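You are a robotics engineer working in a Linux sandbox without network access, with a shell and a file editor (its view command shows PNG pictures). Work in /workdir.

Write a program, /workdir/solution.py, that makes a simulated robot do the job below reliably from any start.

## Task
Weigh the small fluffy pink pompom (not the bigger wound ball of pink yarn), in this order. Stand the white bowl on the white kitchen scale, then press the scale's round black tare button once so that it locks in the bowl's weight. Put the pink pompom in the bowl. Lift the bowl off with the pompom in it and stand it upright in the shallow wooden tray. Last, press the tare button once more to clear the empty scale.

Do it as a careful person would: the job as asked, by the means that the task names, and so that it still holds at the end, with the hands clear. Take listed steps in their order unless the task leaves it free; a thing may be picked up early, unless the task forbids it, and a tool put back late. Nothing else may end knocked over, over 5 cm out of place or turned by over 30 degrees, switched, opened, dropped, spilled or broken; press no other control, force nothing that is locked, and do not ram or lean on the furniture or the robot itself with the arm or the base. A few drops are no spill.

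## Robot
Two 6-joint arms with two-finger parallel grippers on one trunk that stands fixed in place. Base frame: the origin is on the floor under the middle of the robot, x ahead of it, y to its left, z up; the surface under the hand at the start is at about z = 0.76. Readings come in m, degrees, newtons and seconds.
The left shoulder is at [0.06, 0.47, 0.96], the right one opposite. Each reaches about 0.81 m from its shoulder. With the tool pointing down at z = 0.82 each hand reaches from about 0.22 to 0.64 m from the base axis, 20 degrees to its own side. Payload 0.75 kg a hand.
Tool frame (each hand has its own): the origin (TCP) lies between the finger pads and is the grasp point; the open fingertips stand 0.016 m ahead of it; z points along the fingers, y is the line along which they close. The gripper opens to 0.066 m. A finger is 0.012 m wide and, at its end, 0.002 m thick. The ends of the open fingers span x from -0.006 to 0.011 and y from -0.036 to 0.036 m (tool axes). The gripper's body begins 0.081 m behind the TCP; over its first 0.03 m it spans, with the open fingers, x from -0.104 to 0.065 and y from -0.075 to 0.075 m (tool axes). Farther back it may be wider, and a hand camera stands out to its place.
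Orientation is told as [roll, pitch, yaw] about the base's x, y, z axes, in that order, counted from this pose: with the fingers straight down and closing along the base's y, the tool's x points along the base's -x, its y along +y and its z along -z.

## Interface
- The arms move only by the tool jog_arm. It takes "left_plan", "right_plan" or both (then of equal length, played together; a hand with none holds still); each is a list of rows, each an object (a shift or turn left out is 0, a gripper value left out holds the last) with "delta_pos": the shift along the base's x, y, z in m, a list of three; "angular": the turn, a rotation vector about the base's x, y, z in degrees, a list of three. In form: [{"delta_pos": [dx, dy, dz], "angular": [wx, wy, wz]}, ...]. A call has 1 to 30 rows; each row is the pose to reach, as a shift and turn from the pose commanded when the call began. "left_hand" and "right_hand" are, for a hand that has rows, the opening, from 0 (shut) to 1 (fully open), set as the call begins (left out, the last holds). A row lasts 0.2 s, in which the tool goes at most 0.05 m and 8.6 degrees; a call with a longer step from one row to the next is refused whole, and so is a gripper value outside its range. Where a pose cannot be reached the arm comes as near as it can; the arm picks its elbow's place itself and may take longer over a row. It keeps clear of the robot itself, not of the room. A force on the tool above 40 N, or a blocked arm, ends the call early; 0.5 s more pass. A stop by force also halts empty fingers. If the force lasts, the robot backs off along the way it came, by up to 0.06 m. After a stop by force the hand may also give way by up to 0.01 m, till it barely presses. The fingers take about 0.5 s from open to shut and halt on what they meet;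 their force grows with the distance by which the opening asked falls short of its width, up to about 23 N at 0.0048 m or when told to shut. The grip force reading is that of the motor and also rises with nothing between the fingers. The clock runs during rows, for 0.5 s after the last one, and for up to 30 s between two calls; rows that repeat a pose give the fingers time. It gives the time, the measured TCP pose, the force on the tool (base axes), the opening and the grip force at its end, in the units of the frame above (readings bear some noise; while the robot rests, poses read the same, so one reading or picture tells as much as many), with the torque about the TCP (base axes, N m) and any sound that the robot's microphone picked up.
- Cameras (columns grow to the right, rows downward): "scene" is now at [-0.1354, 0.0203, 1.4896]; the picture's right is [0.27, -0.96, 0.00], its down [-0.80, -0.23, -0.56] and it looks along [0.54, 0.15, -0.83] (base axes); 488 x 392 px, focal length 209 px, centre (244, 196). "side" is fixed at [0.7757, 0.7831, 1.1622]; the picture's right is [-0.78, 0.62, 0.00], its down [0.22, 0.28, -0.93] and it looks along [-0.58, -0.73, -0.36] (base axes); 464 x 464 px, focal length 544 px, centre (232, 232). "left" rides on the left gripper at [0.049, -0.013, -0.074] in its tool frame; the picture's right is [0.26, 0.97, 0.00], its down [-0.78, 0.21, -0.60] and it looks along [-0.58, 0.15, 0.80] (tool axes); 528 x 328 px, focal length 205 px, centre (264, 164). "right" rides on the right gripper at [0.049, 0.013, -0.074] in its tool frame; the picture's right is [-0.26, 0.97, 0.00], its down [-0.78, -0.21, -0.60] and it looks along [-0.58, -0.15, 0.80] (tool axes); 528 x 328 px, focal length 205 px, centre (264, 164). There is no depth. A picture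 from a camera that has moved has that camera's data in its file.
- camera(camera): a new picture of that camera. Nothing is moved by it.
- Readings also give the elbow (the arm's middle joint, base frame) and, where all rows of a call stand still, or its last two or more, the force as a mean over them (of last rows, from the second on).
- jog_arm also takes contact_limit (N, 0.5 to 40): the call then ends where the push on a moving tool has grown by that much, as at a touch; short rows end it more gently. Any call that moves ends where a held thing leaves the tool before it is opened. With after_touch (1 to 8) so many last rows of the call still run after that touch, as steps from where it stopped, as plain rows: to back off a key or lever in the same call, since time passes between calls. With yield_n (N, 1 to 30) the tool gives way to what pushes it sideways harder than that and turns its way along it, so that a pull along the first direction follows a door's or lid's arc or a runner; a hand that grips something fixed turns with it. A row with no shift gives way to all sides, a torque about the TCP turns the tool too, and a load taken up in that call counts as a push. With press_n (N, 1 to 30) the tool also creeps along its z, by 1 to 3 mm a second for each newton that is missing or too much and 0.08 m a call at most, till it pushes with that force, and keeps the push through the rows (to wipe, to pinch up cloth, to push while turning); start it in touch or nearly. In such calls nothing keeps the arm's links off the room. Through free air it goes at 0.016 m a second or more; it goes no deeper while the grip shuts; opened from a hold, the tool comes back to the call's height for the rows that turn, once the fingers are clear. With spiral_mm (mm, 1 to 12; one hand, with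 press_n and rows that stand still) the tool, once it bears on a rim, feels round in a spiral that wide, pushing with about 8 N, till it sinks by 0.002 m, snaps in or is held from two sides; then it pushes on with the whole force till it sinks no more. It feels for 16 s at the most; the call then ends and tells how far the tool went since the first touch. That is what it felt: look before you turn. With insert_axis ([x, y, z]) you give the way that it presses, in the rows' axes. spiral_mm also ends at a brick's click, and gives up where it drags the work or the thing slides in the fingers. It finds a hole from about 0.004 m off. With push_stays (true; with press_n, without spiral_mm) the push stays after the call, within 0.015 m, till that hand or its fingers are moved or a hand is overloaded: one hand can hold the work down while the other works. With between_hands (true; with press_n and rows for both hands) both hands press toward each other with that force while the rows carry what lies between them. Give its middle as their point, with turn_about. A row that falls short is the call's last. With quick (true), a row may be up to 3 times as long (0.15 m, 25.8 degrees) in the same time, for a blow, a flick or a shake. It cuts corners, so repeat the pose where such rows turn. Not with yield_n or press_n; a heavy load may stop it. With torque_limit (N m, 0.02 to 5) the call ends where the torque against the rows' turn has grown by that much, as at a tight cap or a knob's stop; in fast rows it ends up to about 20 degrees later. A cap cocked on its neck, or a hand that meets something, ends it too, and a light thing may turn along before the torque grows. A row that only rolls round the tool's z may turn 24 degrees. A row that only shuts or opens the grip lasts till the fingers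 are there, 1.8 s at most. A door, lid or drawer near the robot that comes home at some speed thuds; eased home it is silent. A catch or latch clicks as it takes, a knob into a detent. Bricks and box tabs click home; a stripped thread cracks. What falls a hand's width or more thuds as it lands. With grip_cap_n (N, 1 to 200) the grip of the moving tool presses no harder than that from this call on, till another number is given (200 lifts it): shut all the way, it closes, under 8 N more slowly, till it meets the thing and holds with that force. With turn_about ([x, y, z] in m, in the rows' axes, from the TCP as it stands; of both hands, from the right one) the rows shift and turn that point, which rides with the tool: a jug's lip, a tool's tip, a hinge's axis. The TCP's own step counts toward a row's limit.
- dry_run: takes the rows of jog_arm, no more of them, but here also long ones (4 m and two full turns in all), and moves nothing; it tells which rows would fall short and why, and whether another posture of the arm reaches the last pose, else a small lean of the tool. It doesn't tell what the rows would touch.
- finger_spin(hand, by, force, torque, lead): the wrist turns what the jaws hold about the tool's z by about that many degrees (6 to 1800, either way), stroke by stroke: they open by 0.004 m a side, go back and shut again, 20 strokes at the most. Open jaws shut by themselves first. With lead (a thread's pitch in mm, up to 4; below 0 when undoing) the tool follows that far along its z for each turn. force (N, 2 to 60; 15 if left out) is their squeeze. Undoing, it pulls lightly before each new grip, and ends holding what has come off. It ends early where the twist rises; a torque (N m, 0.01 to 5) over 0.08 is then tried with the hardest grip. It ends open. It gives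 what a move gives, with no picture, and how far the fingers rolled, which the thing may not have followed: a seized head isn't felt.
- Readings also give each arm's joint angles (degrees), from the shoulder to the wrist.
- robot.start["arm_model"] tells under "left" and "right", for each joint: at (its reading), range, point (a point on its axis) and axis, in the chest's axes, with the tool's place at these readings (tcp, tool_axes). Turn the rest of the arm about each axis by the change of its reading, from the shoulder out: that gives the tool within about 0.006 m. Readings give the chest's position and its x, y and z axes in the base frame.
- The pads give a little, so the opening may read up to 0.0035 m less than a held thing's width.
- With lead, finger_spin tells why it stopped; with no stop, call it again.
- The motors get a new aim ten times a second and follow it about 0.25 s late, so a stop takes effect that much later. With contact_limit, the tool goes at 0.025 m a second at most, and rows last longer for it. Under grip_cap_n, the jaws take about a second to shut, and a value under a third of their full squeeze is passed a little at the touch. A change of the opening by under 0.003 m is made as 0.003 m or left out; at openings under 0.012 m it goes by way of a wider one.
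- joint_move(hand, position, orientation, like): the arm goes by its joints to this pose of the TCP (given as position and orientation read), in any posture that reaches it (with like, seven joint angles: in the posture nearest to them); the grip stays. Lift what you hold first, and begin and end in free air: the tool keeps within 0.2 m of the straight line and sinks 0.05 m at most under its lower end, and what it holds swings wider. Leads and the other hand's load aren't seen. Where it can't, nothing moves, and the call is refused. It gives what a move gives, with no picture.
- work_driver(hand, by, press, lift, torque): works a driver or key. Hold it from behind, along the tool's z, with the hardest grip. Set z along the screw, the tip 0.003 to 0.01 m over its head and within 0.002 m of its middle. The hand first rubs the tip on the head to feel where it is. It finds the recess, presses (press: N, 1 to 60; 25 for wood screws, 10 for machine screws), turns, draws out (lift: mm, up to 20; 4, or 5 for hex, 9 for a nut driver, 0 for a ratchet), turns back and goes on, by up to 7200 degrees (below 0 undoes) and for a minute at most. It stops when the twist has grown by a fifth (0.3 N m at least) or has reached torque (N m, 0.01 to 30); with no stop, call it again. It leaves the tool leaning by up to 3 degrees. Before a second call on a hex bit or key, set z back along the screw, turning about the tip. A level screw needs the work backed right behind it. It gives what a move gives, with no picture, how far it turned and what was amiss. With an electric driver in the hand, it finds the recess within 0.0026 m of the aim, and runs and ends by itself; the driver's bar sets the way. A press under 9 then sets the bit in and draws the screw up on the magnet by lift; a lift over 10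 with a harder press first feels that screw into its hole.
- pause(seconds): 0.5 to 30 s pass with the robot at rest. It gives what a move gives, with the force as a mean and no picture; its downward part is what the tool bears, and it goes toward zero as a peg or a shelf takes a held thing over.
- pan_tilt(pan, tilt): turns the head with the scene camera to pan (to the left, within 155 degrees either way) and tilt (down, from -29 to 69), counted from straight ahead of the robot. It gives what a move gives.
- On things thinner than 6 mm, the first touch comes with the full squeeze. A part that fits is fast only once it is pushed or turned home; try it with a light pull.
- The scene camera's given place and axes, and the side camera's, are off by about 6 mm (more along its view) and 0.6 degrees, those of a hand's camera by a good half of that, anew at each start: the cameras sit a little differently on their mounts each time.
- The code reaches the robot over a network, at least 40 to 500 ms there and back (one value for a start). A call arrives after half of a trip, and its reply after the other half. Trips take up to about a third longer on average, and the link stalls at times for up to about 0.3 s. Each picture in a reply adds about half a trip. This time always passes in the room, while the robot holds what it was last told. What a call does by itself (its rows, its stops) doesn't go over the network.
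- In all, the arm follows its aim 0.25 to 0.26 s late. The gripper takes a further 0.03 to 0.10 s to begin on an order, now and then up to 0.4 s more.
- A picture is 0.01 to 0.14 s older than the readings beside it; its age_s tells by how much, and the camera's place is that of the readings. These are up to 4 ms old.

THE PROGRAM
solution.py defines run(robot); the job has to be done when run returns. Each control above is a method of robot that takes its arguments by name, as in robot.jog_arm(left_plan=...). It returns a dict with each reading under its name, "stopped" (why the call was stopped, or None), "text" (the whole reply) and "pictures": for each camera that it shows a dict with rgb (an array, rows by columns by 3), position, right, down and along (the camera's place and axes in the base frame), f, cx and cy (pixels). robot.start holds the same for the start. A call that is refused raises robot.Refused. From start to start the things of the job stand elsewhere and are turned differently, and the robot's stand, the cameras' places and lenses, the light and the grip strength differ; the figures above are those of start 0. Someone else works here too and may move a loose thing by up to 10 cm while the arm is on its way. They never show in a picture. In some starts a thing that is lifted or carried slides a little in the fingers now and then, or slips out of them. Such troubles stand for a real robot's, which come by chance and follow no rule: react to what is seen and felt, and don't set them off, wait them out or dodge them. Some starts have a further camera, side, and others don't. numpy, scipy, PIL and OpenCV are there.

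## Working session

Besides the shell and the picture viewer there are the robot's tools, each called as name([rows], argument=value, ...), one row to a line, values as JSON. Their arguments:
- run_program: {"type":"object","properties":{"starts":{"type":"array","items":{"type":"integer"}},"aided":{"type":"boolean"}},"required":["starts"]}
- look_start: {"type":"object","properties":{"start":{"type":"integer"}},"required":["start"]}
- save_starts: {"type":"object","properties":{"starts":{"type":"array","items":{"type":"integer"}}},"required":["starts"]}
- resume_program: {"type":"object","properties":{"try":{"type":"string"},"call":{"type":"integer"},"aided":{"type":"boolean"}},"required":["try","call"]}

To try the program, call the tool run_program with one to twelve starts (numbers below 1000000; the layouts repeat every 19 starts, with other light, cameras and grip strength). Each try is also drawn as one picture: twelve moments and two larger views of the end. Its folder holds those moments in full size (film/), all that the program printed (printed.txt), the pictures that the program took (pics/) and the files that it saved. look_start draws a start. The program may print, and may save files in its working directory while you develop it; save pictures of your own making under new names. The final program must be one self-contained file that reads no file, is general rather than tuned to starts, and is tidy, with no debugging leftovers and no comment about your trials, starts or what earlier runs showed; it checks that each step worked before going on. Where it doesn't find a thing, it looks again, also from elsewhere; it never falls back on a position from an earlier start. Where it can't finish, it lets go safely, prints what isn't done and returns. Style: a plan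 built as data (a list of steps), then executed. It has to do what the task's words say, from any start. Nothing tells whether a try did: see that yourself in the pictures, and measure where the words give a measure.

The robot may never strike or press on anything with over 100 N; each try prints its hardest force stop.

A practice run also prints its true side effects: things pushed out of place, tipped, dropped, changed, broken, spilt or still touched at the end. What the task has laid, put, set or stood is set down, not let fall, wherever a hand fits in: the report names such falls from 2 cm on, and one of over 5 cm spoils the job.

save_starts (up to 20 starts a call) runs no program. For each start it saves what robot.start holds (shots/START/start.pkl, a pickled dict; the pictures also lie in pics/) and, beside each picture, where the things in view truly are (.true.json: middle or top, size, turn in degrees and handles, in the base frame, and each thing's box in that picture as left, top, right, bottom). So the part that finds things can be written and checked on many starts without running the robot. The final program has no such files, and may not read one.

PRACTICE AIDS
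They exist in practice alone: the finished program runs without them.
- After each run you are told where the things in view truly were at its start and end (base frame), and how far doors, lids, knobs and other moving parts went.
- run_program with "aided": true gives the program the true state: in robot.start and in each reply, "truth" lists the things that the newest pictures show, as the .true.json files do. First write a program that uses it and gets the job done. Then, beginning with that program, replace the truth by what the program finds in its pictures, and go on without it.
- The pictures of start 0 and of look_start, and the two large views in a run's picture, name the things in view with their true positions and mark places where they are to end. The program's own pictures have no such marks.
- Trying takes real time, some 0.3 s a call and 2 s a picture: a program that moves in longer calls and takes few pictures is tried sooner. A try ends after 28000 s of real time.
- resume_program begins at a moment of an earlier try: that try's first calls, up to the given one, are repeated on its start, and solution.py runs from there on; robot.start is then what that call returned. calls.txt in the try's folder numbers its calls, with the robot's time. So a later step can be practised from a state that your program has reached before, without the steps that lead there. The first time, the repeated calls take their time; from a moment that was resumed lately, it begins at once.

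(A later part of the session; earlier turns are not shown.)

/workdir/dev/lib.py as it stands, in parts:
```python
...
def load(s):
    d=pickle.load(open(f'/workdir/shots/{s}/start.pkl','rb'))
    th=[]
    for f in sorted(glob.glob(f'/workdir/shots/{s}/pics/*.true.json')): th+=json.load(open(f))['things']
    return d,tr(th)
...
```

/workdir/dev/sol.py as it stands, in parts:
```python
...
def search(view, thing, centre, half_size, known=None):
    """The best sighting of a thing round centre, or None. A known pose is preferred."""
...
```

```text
start 816620: the program ran to its end; ended at 204 s after 142 calls; force stops 0; side effects: none; picture: runs/021_start816620/film.png
truly, at the start (base frame, m): cereal bowl middle [0.302, -0.178, 0.794], turned -94.0 degrees; kitchen scale pan top [0.448, 0.05, 0.778], turned -90.0 degrees; kitchen scale tare button middle [0.344, -0.005, 0.779], slid to -0.0 (shut 0.0, open 0.002); pompom middle [0.424, 0.197, 0.78]; bowl top [0.302, -0.178, 0.768], turned -94.0 degrees; wooden tray top [0.369, 0.368, 0.763], turned 101.0 degrees; pompom tie middle [0.479, 0.197, 0.764]; wooden tray middle [0.369, 0.368, 0.775], turned 101.0 degrees; kitchen scale middle [0.43, 0.05, 0.769], turned -90.0 degrees; cream second upper arch middle [0.589, 0.26, 0.781], turned to 168.0 degrees (shut 0.0, open 180.0); cream second lower arch middle [0.589, 0.26, 0.772], turned to 168.0 degrees (shut 0.0, open 180.0); pompom middle [0.659, 0.198, 0.786]; pompom maker half middle [0.672, 0.264, 0.785], turned 1.0 degrees; pompom maker middle [0.672, 0.264, 0.768], turned 1.0 degrees; pompom hanging loop middle [0.675, 0.149, 0.765]
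truly, at the end (base frame, m): cereal bowl middle [0.37, 0.377, 0.798], turned -118.0 degrees; kitchen scale pan top [0.448, 0.05, 0.778], turned -90.0 degrees; kitchen scale tare button middle [0.344, -0.005, 0.779], slid to -0.0 (shut 0.0, open 0.002); pompom middle [0.376, 0.372, 0.792]; bowl top [0.37, 0.377, 0.772], turned -118.0 degrees; wooden tray top [0.369, 0.368, 0.763], turned 101.0 degrees; pompom tie middle [0.374, 0.403, 0.779]; wooden tray middle [0.369, 0.368, 0.775], turned 101.0 degrees; index card middle [0.525, -0.355, 0.761], turned -87.0 degrees; pompom maker half middle [0.55, 0.56, 0.785], turned -78.0 degrees; red first upper arch middle [0.544, 0.555, 0.782], turned to 0.0 degrees (shut 0.0, open 180.0); red first lower arch middle [0.544, 0.555, 0.771], turned to 0.0 degrees (shut 0.0, open 180.0); red second upper arch middle [0.556, 0.565, 0.782], turned to -0.0 degrees (shut 0.0, open 180.0); ink pad middle [0.565, -0.5, 0.768], turned -90.0 degrees; red second lower arch middle [0.556, 0.565, 0.771], turned to -0.0 degrees (shut 0.0, open 180.0); pompom maker middle [0.55, 0.56, 0.768], turned -78.0 degrees
truly, parts that move: kitchen scale tare button slides from 0 (shut) to 2 (open) mm: -0 at the start, -0 to 2 on the way, -0 at the end; cream second upper arch turns from 0 (shut) to 180 (open) degrees: 168 at the start, 168 to 168 on the way, 168 at the end; cream second lower arch turns from 0 (shut) to 180 (open) degrees: 168 at the start, 168 to 168 on the way, 168 at the end; red first upper arch turns from 0 (shut) to 180 (open) degrees: 0 at the start, 0 to 0 on the way, 0 at the end; red first lower arch turns from 0 (shut) to 180 (open) degrees: 0 at the start, 0 to 0 on the way, 0 at the end; cream first upper arch turns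 from 0 (shut) to 180 (open) degrees: 172 at the start, 172 to 172 on the way, 172 at the end; cream first lower arch turns from 0 (shut) to 180 (open) degrees: 172 at the start, 172 to 172 on the way, 172 at the end; orange first upper arch turns from 0 (shut) to 180 (open) degrees: 0 at the start, 0 to 0 on the way, 0 at the end
Done: stand the bowl on the scale.
Done: tare the scale with the bowl on it.
Done: put the pompom in the bowl.
Done: stand the bowl in the tray.
Done: clear the empty scale.

start 828021: the program ran to its end; ended at 226 s after 146 calls; force stops 0; side effects: none; picture: runs/021_start828021/film.png
truly, at the start (base frame, m): cereal bowl middle [0.477, -0.179, 0.794], turned -10.0 degrees; kitchen scale pan top [0.448, 0.05, 0.778], turned -90.0 degrees; kitchen scale tare button middle [0.344, -0.005, 0.779], slid to -0.0 (shut 0.0, open 0.002); pompom middle [0.424, 0.197, 0.78]; bowl top [0.477, -0.179, 0.768], turned -10.0 degrees; wooden tray top [0.363, 0.422, 0.763], turned 172.0 degrees; kitchen scale middle [0.43, 0.05, 0.769], turned -90.0 degrees; pompom tie middle [0.479, 0.197, 0.764]; wooden tray middle [0.363, 0.422, 0.775], turned 172.0 degrees; cream second upper arch middle [0.589, 0.26, 0.781], turned to 168.0 degrees (shut 0.0, open 180.0); cream second lower arch middle [0.589, 0.26, 0.772], turned to 168.0 degrees (shut 0.0, open 180.0)
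truly, at the end (base frame, m): cereal bowl middle [0.362, 0.423, 0.798], turned 27.0 degrees; kitchen scale pan top [0.448, 0.05, 0.778], turned -90.0 degrees; pompom middle [0.367, 0.421, 0.792]; bowl top [0.362, 0.423, 0.772], turned 27.0 degrees; wooden tray top [0.363, 0.422, 0.763], turned 172.0 degrees; pompom tie middle [0.378, 0.446, 0.782]; wooden tray middle [0.363, 0.422, 0.775], turned 172.0 degrees; index card middle [0.525, -0.355, 0.761], turned -87.0 degrees; pompom maker half middle [0.55, 0.56, 0.785], turned -78.0 degrees; red first upper arch middle [0.544, 0.555, 0.782], turned to 0.0 degrees (shut 0.0, open 180.0); ink pad middle [0.565, -0.5, 0.768], turned -90.0 degrees; red first lower arch middle [0.544, 0.555, 0.771], turned to 0.0 degrees (shut 0.0, open 180.0); red second upper arch middle [0.556, 0.565, 0.782], turned to -0.0 degrees (shut 0.0, open 180.0); red second lower arch middle [0.556, 0.565, 0.771], turned to -0.0 degrees (shut 0.0, open 180.0); pompom maker middle [0.55, 0.56, 0.768], turned -78.0 degrees; cream second upper arch middle [0.589, 0.26, 0.781], turned to 168.0 degrees (shut 0.0, open 180.0)
truly, parts that move: kitchen scale tare button slides from 0 (shut) to 2 (open) mm: -0 at the start, -0 to 2 on the way, -0 at the end; cream second upper arch turns from 0 (shut) to 180 (open) degrees: 168 at the start, 168 to 168 on the way, 168 at the end; cream second lower arch turns from 0 (shut) to 180 (open) degrees: 168 at the start, 168 to 168 on the way, 168 at the end; red first upper arch turns from 0 (shut) to 180 (open) degrees: 0 at the start, 0 to 0 on the way, 0 at the end; red first lower arch turns from 0 (shut) to 180 (open) degrees: 0 at the start, 0 to 0 on the way, 0 at the end; red second upper arch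 turns from 0 (shut) to 180 (open) degrees: -0 at the start, -0 to -0 on the way, -0 at the end; red second lower arch turns from 0 (shut) to 180 (open) degrees: -0 at the start, -0 to -0 on the way, -0 at the end; yarn winder spindle turns from 0 (shut) to 360 (open) degrees: 0 at the start, 0 to 0 on the way, 0 at the end
Done: stand the bowl on the scale.
Done: tare the scale with the bowl on it.
Done: put the pompom in the bowl.
Done: stand the bowl in the tray.
Done: clear the empty scale.

start 839422: the program ran to its end; ended at 236 s after 188 calls; force stops 0; side effects: none; picture: runs/021_start839422/film.png
truly, at the start (base frame, m): cereal bowl middle [0.385, -0.282, 0.794], turned 103.0 degrees; kitchen scale pan top [0.448, 0.0, 0.778], turned -90.0 degrees; kitchen scale tare button middle [0.344, -0.055, 0.779], slid to -0.0 (shut 0.0, open 0.002); pompom middle [0.424, 0.147, 0.78]; bowl top [0.385, -0.282, 0.768], turned 103.0 degrees; wooden tray top [0.343, 0.344, 0.763], turned -84.0 degrees; kitchen scale middle [0.43, 0.0, 0.769], turned -90.0 degrees; pompom tie middle [0.479, 0.147, 0.764]; wooden tray middle [0.343, 0.344, 0.775], turned -84.0 degrees; cream second upper arch middle [0.589, 0.21, 0.781], turned to 168.0 degrees (shut 0.0, open 180.0); cream second lower arch middle [0.589, 0.21, 0.772], turned to 168.0 degrees (shut 0.0, open 180.0); pompom middle [0.659, 0.148, 0.786]; pompom maker half middle [0.672, 0.214, 0.785], turned 1.0 degrees; pompom hanging loop middle [0.675, 0.099, 0.765]; pompom maker middle [0.672, 0.214, 0.768], turned 1.0 degrees; index card middle [0.525, -0.405, 0.761], turned -87.0 degrees
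truly, at the end (base frame, m): cereal bowl middle [0.346, 0.351, 0.798], turned 91.0 degrees; kitchen scale pan top [0.448, 0.0, 0.778], turned -90.0 degrees; kitchen scale tare button middle [0.344, -0.055, 0.779], slid to -0.0 (shut 0.0, open 0.002); pompom middle [0.35, 0.332, 0.792]; bowl top [0.346, 0.351, 0.772], turned 91.0 degrees; wooden tray top [0.343, 0.344, 0.763], turned -84.0 degrees; pompom tie middle [0.376, 0.339, 0.783]; wooden tray middle [0.343, 0.344, 0.775], turned -84.0 degrees; pompom maker half middle [0.55, 0.51, 0.785], turned -78.0 degrees; red first upper arch middle [0.544, 0.505, 0.782], turned to 0.0 degrees (shut 0.0, open 180.0); index card middle [0.525, -0.405, 0.761], turned -87.0 degrees; red first lower arch middle [0.544, 0.505, 0.771], turned to 0.0 degrees (shut 0.0, open 180.0); red second upper arch middle [0.556, 0.515, 0.782], turned to -0.0 degrees (shut 0.0, open 180.0); red second lower arch middle [0.556, 0.515, 0.771], turned to -0.0 degrees (shut 0.0, open 180.0); pompom maker middle [0.55, 0.51, 0.768], turned -78.0 degrees; ink pad middle [0.565, -0.55, 0.768], turned -90.0 degrees
truly, parts that move: kitchen scale tare button slides from 0 (shut) to 2 (open) mm: -0 at the start, -0 to 2 on the way, -0 at the end; cream second upper arch turns from 0 (shut) to 180 (open) degrees: 168 at the start, 168 to 168 on the way, 168 at the end; cream second lower arch turns from 0 (shut) to 180 (open) degrees: 168 at the start, 168 to 168 on the way, 168 at the end; red first upper arch turns from 0 (shut) to 180 (open) degrees: 0 at the start, 0 to 0 on the way, 0 at the end; red first lower arch turns from 0 (shut) to 180 (open) degrees: 0 at the start, 0 to 0 on the way, 0 at the end; red second upper arch turns from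 0 (shut) to 180 (open) degrees: -0 at the start, -0 to -0 on the way, -0 at the end; red second lower arch turns from 0 (shut) to 180 (open) degrees: -0 at the start, -0 to -0 on the way, -0 at the end; yarn winder spindle turns from 0 (shut) to 360 (open) degrees: 0 at the start, 0 to 0 on the way, 0 at the end
Trying to stand the bowl on the scale: the bowl isn't where it was.
Done: stand the bowl on the scale.
Done: tare the scale with the bowl on it.
Done: put the pompom in the bowl.
Trying to stand the bowl in the tray: the bowl hangs loose in the fingers.
Done: stand the bowl in the tray.
Done: clear the empty scale.

start 850823: the program ran to its end; ended at 175 s after 152 calls; force stops 0; side effects: none; picture: runs/021_start850823/film.png
truly, at the start (base frame, m): cereal bowl middle [0.45, -0.245, 0.794], turned 177.0 degrees; kitchen scale pan top [0.448, 0.0, 0.778], turned -90.0 degrees; kitchen scale tare button middle [0.344, -0.055, 0.779], slid to -0.0 (shut 0.0, open 0.002); pompom middle [0.424, 0.147, 0.78]; bowl top [0.45, -0.245, 0.768], turned 177.0 degrees; wooden tray top [0.434, 0.323, 0.763], turned 155.0 degrees; kitchen scale middle [0.43, 0.0, 0.769], turned -90.0 degrees; pompom tie middle [0.479, 0.147, 0.764]; wooden tray middle [0.434, 0.323, 0.775], turned 155.0 degrees; cream second upper arch middle [0.589, 0.21, 0.781], turned to 168.0 degrees (shut 0.0, open 180.0)
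truly, at the end (base frame, m): cereal bowl middle [0.434, 0.327, 0.798], turned -160.0 degrees; kitchen scale pan top [0.448, 0.0, 0.778], turned -90.0 degrees; kitchen scale tare button middle [0.344, -0.055, 0.779], slid to -0.0 (shut 0.0, open 0.002); pompom middle [0.44, 0.327, 0.792]; bowl top [0.434, 0.327, 0.772], turned -160.0 degrees; wooden tray top [0.434, 0.323, 0.763], turned 155.0 degrees; pompom tie middle [0.476, 0.361, 0.808]; wooden tray middle [0.434, 0.323, 0.775], turned 155.0 degrees; pompom maker half middle [0.55, 0.51, 0.785], turned -78.0 degrees; red first upper arch middle [0.544, 0.505, 0.782], turned to 0.0 degrees (shut 0.0, open 180.0); index card middle [0.525, -0.405, 0.761], turned -87.0 degrees; red first lower arch middle [0.544, 0.505, 0.771], turned to 0.0 degrees (shut 0.0, open 180.0); red second upper arch middle [0.556, 0.515, 0.782], turned to -0.0 degrees (shut 0.0, open 180.0); red second lower arch middle [0.556, 0.515, 0.771], turned to -0.0 degrees (shut 0.0, open 180.0); pompom maker middle [0.55, 0.51, 0.768], turned -78.0 degrees; ink pad middle [0.565, -0.55, 0.768], turned -90.0 degrees
truly, parts that move: kitchen scale tare button slides from 0 (shut) to 2 (open) mm: -0 at the start, -0 to 2 on the way, -0 at the end; cream second upper arch turns from 0 (shut) to 180 (open) degrees: 168 at the start, 168 to 168 on the way, 168 at the end; red first upper arch turns from 0 (shut) to 180 (open) degrees: 0 at the start, 0 to 0 on the way, 0 at the end; red first lower arch turns from 0 (shut) to 180 (open) degrees: 0 at the start, 0 to 0 on the way, 0 at the end; red second upper arch turns from 0 (shut) to 180 (open) degrees: -0 at the start, -0 to -0 on the way, -0 at the end; red second lower arch turns from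 0 (shut) to 180 (open) degrees: -0 at the start, -0 to -0 on the way, -0 at the end; yarn winder spindle turns from 0 (shut) to 360 (open) degrees: 0 at the start, 0 to 0 on the way, 0 at the end; yarn winder crank turns from 0 (shut) to 360 (open) degrees: 0 at the start, 0 to 0 on the way, 0 at the end
Done: stand the bowl on the scale.
Done: tare the scale with the bowl on it.
Done: put the pompom in the bowl.
Done: stand the bowl in the tray.
Done: clear the empty scale.

start 862224: the program ran to its end; ended at 187 s after 148 calls; force stops 0; side effects: none; picture: runs/021_start862224/film.png
truly, at the start (base frame, m): cereal bowl middle [0.389, -0.167, 0.794], turned 104.0 degrees; kitchen scale pan top [0.448, 0.05, 0.778], turned -90.0 degrees; kitchen scale tare button middle [0.344, -0.005, 0.779], slid to -0.0 (shut 0.0, open 0.002); pompom middle [0.424, 0.197, 0.78]; bowl top [0.389, -0.167, 0.768], turned 104.0 degrees; wooden tray top [0.39, 0.425, 0.763], turned 75.0 degrees; kitchen scale middle [0.43, 0.05, 0.769], turned -90.0 degrees; pompom tie middle [0.479, 0.197, 0.764]; index card middle [0.525, -0.355, 0.761], turned -87.0 degrees; loose yarn middle [0.657, -0.221, 0.773]
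truly, at the end (base frame, m): cereal bowl middle [0.384, 0.428, 0.798], turned 70.0 degrees; kitchen scale pan top [0.448, 0.05, 0.778], turned -90.0 degrees; kitchen scale tare button middle [0.344, -0.005, 0.779], slid to -0.0 (shut 0.0, open 0.002); pompom middle [0.385, 0.421, 0.792]; bowl top [0.384, 0.428, 0.772], turned 70.0 degrees; wooden tray top [0.39, 0.425, 0.763], turned 75.0 degrees; pompom tie middle [0.407, 0.429, 0.782]; wooden tray middle [0.39, 0.425, 0.775], turned 75.0 degrees; pompom maker half middle [0.55, 0.56, 0.785], turned -78.0 degrees; red first upper arch middle [0.544, 0.555, 0.782], turned to 0.0 degrees (shut 0.0, open 180.0); index card middle [0.525, -0.355, 0.761], turned -87.0 degrees; red first lower arch middle [0.544, 0.555, 0.771], turned to 0.0 degrees (shut 0.0, open 180.0); red second upper arch middle [0.556, 0.565, 0.782], turned to -0.0 degrees (shut 0.0, open 180.0); ink pad middle [0.565, -0.5, 0.768], turned -90.0 degrees; pompom maker middle [0.55, 0.56, 0.768], turned -78.0 degrees; cream second upper arch middle [0.589, 0.26, 0.781], turned to 168.0 degrees (shut 0.0, open 180.0)
truly, parts that move: kitchen scale tare button slides from 0 (shut) to 2 (open) mm: -0 at the start, -0 to 2 on the way, -0 at the end; red first upper arch turns from 0 (shut) to 180 (open) degrees: 0 at the start, 0 to 0 on the way, 0 at the end; cream second upper arch turns from 0 (shut) to 180 (open) degrees: 168 at the start, 168 to 168 on the way, 168 at the end; cream second lower arch turns from 0 (shut) to 180 (open) degrees: 168 at the start, 168 to 168 on the way, 168 at the end; yarn winder spindle turns from 0 (shut) to 360 (open) degrees: 0 at the start, 0 to 0 on the way, 0 at the end; red first lower arch turns from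 0 (shut) to 180 (open) degrees: 0 at the start, 0 to 0 on the way, 0 at the end; red second upper arch turns from 0 (shut) to 180 (open) degrees: -0 at the start, -0 to -0 on the way, -0 at the end; cream first upper arch turns from 0 (shut) to 180 (open) degrees: 172 at the start, 172 to 172 on the way, 172 at the end
Done: stand the bowl on the scale.
Done: tare the scale with the bowl on it.
Done: put the pompom in the bowl.
Done: stand the bowl in the tray.
Done: clear the empty scale.
```

```bash
cd /workdir && python - <<'EOF'
import cv2,numpy as np,glob,json,re
rows=[]
for d in sorted(glob.glob('runs/021_*')):
    fs=[f for f in sorted(glob.glob(d+'/pics/*.png')) if '000_' not in f]
    # groups of consecutive hand pictures between scene pictures
    groups=[[]]
    for f in fs:
        if 'scene' in f: groups.append([])
        else: groups[-1].append(f)
    tiles=[]
    for g in groups:
        if len(g)<5: continue
        ok=[]
        for f in g:
            j=json.load(open(f[:-4]+'.json')); im=cv2.imread(f)
            P=np.array(j['position']); A=np.array([j['right'],j['down'],j['along']])
            ok.append((f,j,im,P,A))
        # a press group: camera gets near the button
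        y0=0.05 if re.search('748214|805219|816620|828021|862224',d) else 0.0
        btn=np.array([0.344,y0-0.055,0.78])
        if min(np.linalg.norm(o[3]-btn) for o in ok)>0.135: continue
        for f,j,im,P,A in (ok[0],ok[-1]):
            c=np.array([[0.3445+dx,y0+dy,0.778] for dx,dy in ((0.03,0.05),(0.03,-0.075),(-0.03,-0.075),(-0.03,0.05))])
            s=(c-P)@A.T; px=np.float32([j['cx'],j['cy']]+j['f']*s[:,:2]/s[:,2:])
            H=cv2.getPerspectiveTransform(px,np.float32([[0,0],[180,0],[180,80],[0,80]]))
            tiles.append(cv2.warpPerspective(im,H,(180,80)))
    last=cv2.imread([f for f in fs if 'scene' in f][-1])[140:260,60:330]
    tiles=tiles+[np.zeros((80,180,3),np.uint8)]*(5-len(tiles))
    lab=np.full((80,90,3),255,np.uint8); cv2.putText(lab,d[-6:],(2,45),0,0.6,(0,0,0),2)
    rows.append(np.hstack([lab]+tiles[:5]+[cv2.resize(last,(180,80),interpolation=cv2.INTER_AREA)]))
cv2.imwrite('dev/m1.png',np.vstack(rows))
EOF
```

```text
(no output)
```

View /workdir/dev/m1.png

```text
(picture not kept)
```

```bash
cd /workdir && python - <<'EOF'
import cv2,numpy as np,glob
for d in ('021_start736813','021_start839422'):
    print(d,' '.join(f.split('/')[-1][:-4] for f in sorted(glob.glob('runs/%s/pics/*.png'%d))))
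EOF
```

```text
021_start736813 000_left 000_right 000_scene 000_side 005_scene 010_right 015_right 019_right 024_right 032_right 033_scene 043_scene 045_scene 049_right 052_right 054_right 056_right 062_right 066_scene 068_scene 073_left 079_left 082_left 090_left 093_left 101_scene 103_scene 108_left 112_left 115_left 120_left 135_scene 140_left 142_left 145_left 153_left 157_left 168_left 173_left 177_left 178_scene 186_scene 188_scene 192_right 194_right 196_right 198_right 204_right 207_scene
021_start839422 000_left 000_right 000_scene 000_side 005_scene 011_right 016_right 021_scene 026_right 031_right 035_right 040_right 048_right 049_scene 058_scene 060_scene 065_right 067_right 069_right 072_right 078_right 081_scene 083_scene 088_left 093_left 097_left 105_left 108_left 117_scene 119_scene 124_left 129_left 131_left 136_left 151_scene 156_left 160_left 164_left 168_left 179_left 180_scene 181_left 183_left 184_scene 193_scene 195_scene 199_right 201_right 203_right 205_right 211_right 214_scene
```

```bash
cd /workdir && python - <<'EOF'
import cv2,numpy as np
def sc(f): return cv2.resize(cv2.imread(f)[120:284,40:304],None,fx=2,fy=2,interpolation=cv2.INTER_CUBIC)
a='runs/021_start736813/pics/'; b='runs/021_start839422/pics/'
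r1=np.hstack([cv2.imread(a+'120_left.png'),sc(a+'135_scene.png'),cv2.imread(a+'140_left.png')])
r2=np.hstack([cv2.imread(b+'136_left.png'),sc(b+'151_scene.png'),cv2.imread(b+'156_left.png')])
r3=np.hstack([cv2.resize(cv2.imread(b+n)[100:264,140:404],None,fx=2,fy=2,interpolation=cv2.INTER_CUBIC) for n in ('005_scene.png','021_scene.png')]+[cv2.imread(b+'016_right.png')])
cv2.imwrite('dev/m1.png',np.vstack([r1,r2,r3]))
EOF
md5sum solution.py; cmp solution.py dev/sol.py && echo same; grep -n "#" solution.py | cut -c1-130
```

```text
6f28cd73320601c4a38766020b9a7814  solution.py
same
21:ARM, WRIST = 0.606, 0.2                             # shoulder to wrist when stretched; wrist to TCP
23:FULL_GRIP, SOFT_GRIP = 200, 5                       # newtons at most
24:CARRY_PACE, SLOW_PACE = 0.015, 0.008                # for each row of 0.2 s
25:LEAST_TILT = 10                                     # below this the bowl counts as upright
26:STRETCH = 0.035                                     # of a carry, between checks of the grip
27:FINGERTIP = np.array([0.003, 0.0, 0.016])           # tool frame
30:# ------------------------------------------------------------------ geometry
143:# ---------------------------------------------------------------- the things
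144:# Each has its origin in the middle of its underside. Its edges are points with
145:# tangents that have the brighter side on their left, seen from above. Its seat is
146:# where another thing is to stand on it, give or take the play.
191:               (0.059, 0.027), (0.049, 0.017), (0.032, 0.0))                # radius, height
208:    height = radius                                 # of its middle, by which it is located
249:# ------------------------------------------------------------------ pictures
261:        self.pivot = None                           # the TCP, where the camera rides on a hand
264:        self.two_way = np.zeros_like(self.shade)    # what an edge of the wrong sense is worth
393:    pose: Pose                  # where the thing stands
394:    apparent: Pose              # the same, with the error in the hand's tilt left in
447:    if thing is BOWL and best.score < 0.8:          # it may be seen against the white scale
451:    if thing is BOWL and best.score < 0.75 and from_head:                   # or lean on something
509:# ------------------------------------------------------------------ the hands
524:        self.load = None                            # what the fingers hold
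525:        self.trail = []                             # the way that the load has come
526:        self.first_grip = None                      # width and squeeze as the load was taken
527:        self.misled = []                            # poses from which a thing wasn't found
671:# ---------------------------------------------------------- what stands where
785:# ---------------------------------------------------------------- the actions
878:    offset = bowl.position - start.position                 # from the head's view to the arm's readings
965:# ------------------------------------------------------------------- the plan
970:    place: tuple = ()           # (thing, where it is to be put); empty for a press of the button
971:    given: tuple = ()           # such pairs that must still hold from the steps before
```

View /workdir/dev/m1.png

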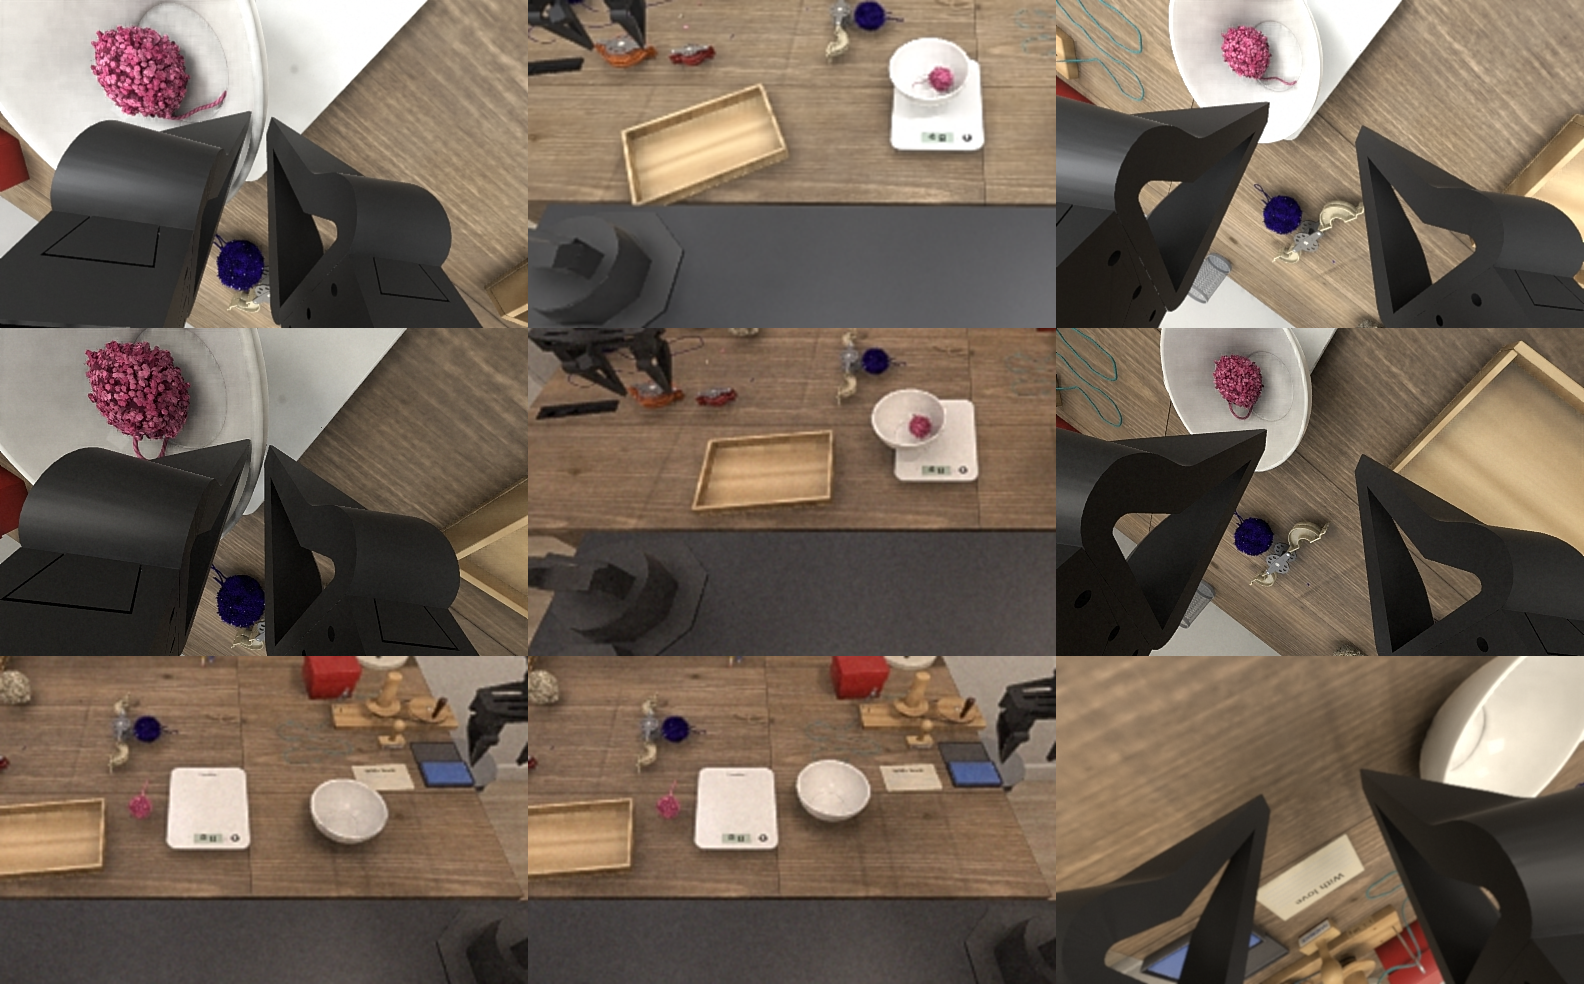

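```bash
cd /workdir && python - <<'EOF'
import cv2,numpy as np,glob,json,re
rows=[]
for d in sorted(glob.glob('runs/020_*')):
    fs=[f for f in sorted(glob.glob(d+'/pics/*.png')) if '000_' not in f]
    groups=[[]]
    for f in fs:
        if 'scene' in f: groups.append([])
        else: groups[-1].append(f)
    tiles=[]
    for g in groups:
        if len(g)<5: continue
        ok=[]
        for f in g:
            j=json.load(open(f[:-4]+'.json')); ok.append((f,j,cv2.imread(f),np.array(j['position']),np.array([j['right'],j['down'],j['along']])))
        y0=0.05 if re.search('600001|611402|645605',d) else 0.0
        if min(np.linalg.norm(o[3]-[0.344,y0-0.055,0.78]) for o in ok)>0.135: continue
        for f,j,im,P,A in (ok[0],ok[-1]):
            c=np.array([[0.3445+dx,y0+dy,0.778] for dx,dy in ((0.03,0.05),(0.03,-0.075),(-0.03,-0.075),(-0.03,0.05))])
            s=(c-P)@A.T; px=np.float32([j['cx'],j['cy']]+j['f']*s[:,:2]/s[:,2:])
            tiles.append(cv2.warpPerspective(im,cv2.getPerspectiveTransform(px,np.float32([[0,0],[140,0],[140,60],[0,60]])),(140,60)))
    last=cv2.imread([f for f in fs if 'scene' in f][-1])[140:260,60:330]
    tiles=tiles+[np.zeros((60,140,3),np.uint8)]*(5-len(tiles))
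    lab=np.full((60,90,3),255,np.uint8); cv2.putText(lab,d[-6:],(2,35),0,0.6,(0,0,0),2)
    rows.append(np.hstack([lab]+tiles[:5]+[cv2.resize(last,(140,60),interpolation=cv2.INTER_AREA)]))
cv2.imwrite('dev/m1.png',np.vstack(rows))
EOF
```

```text
(no output)
```

View /workdir/dev/m1.png

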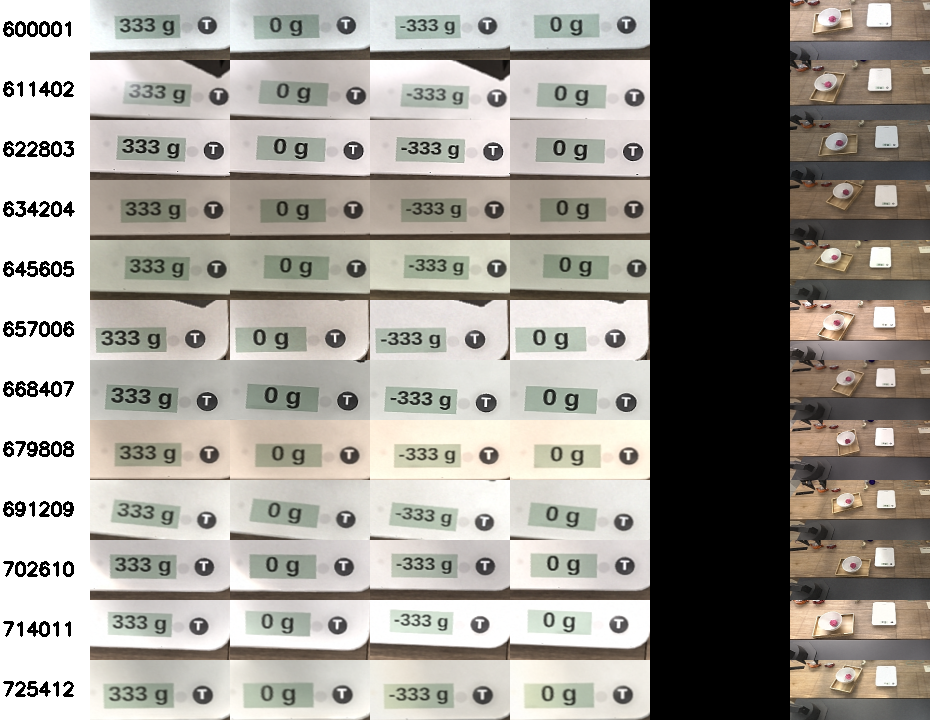

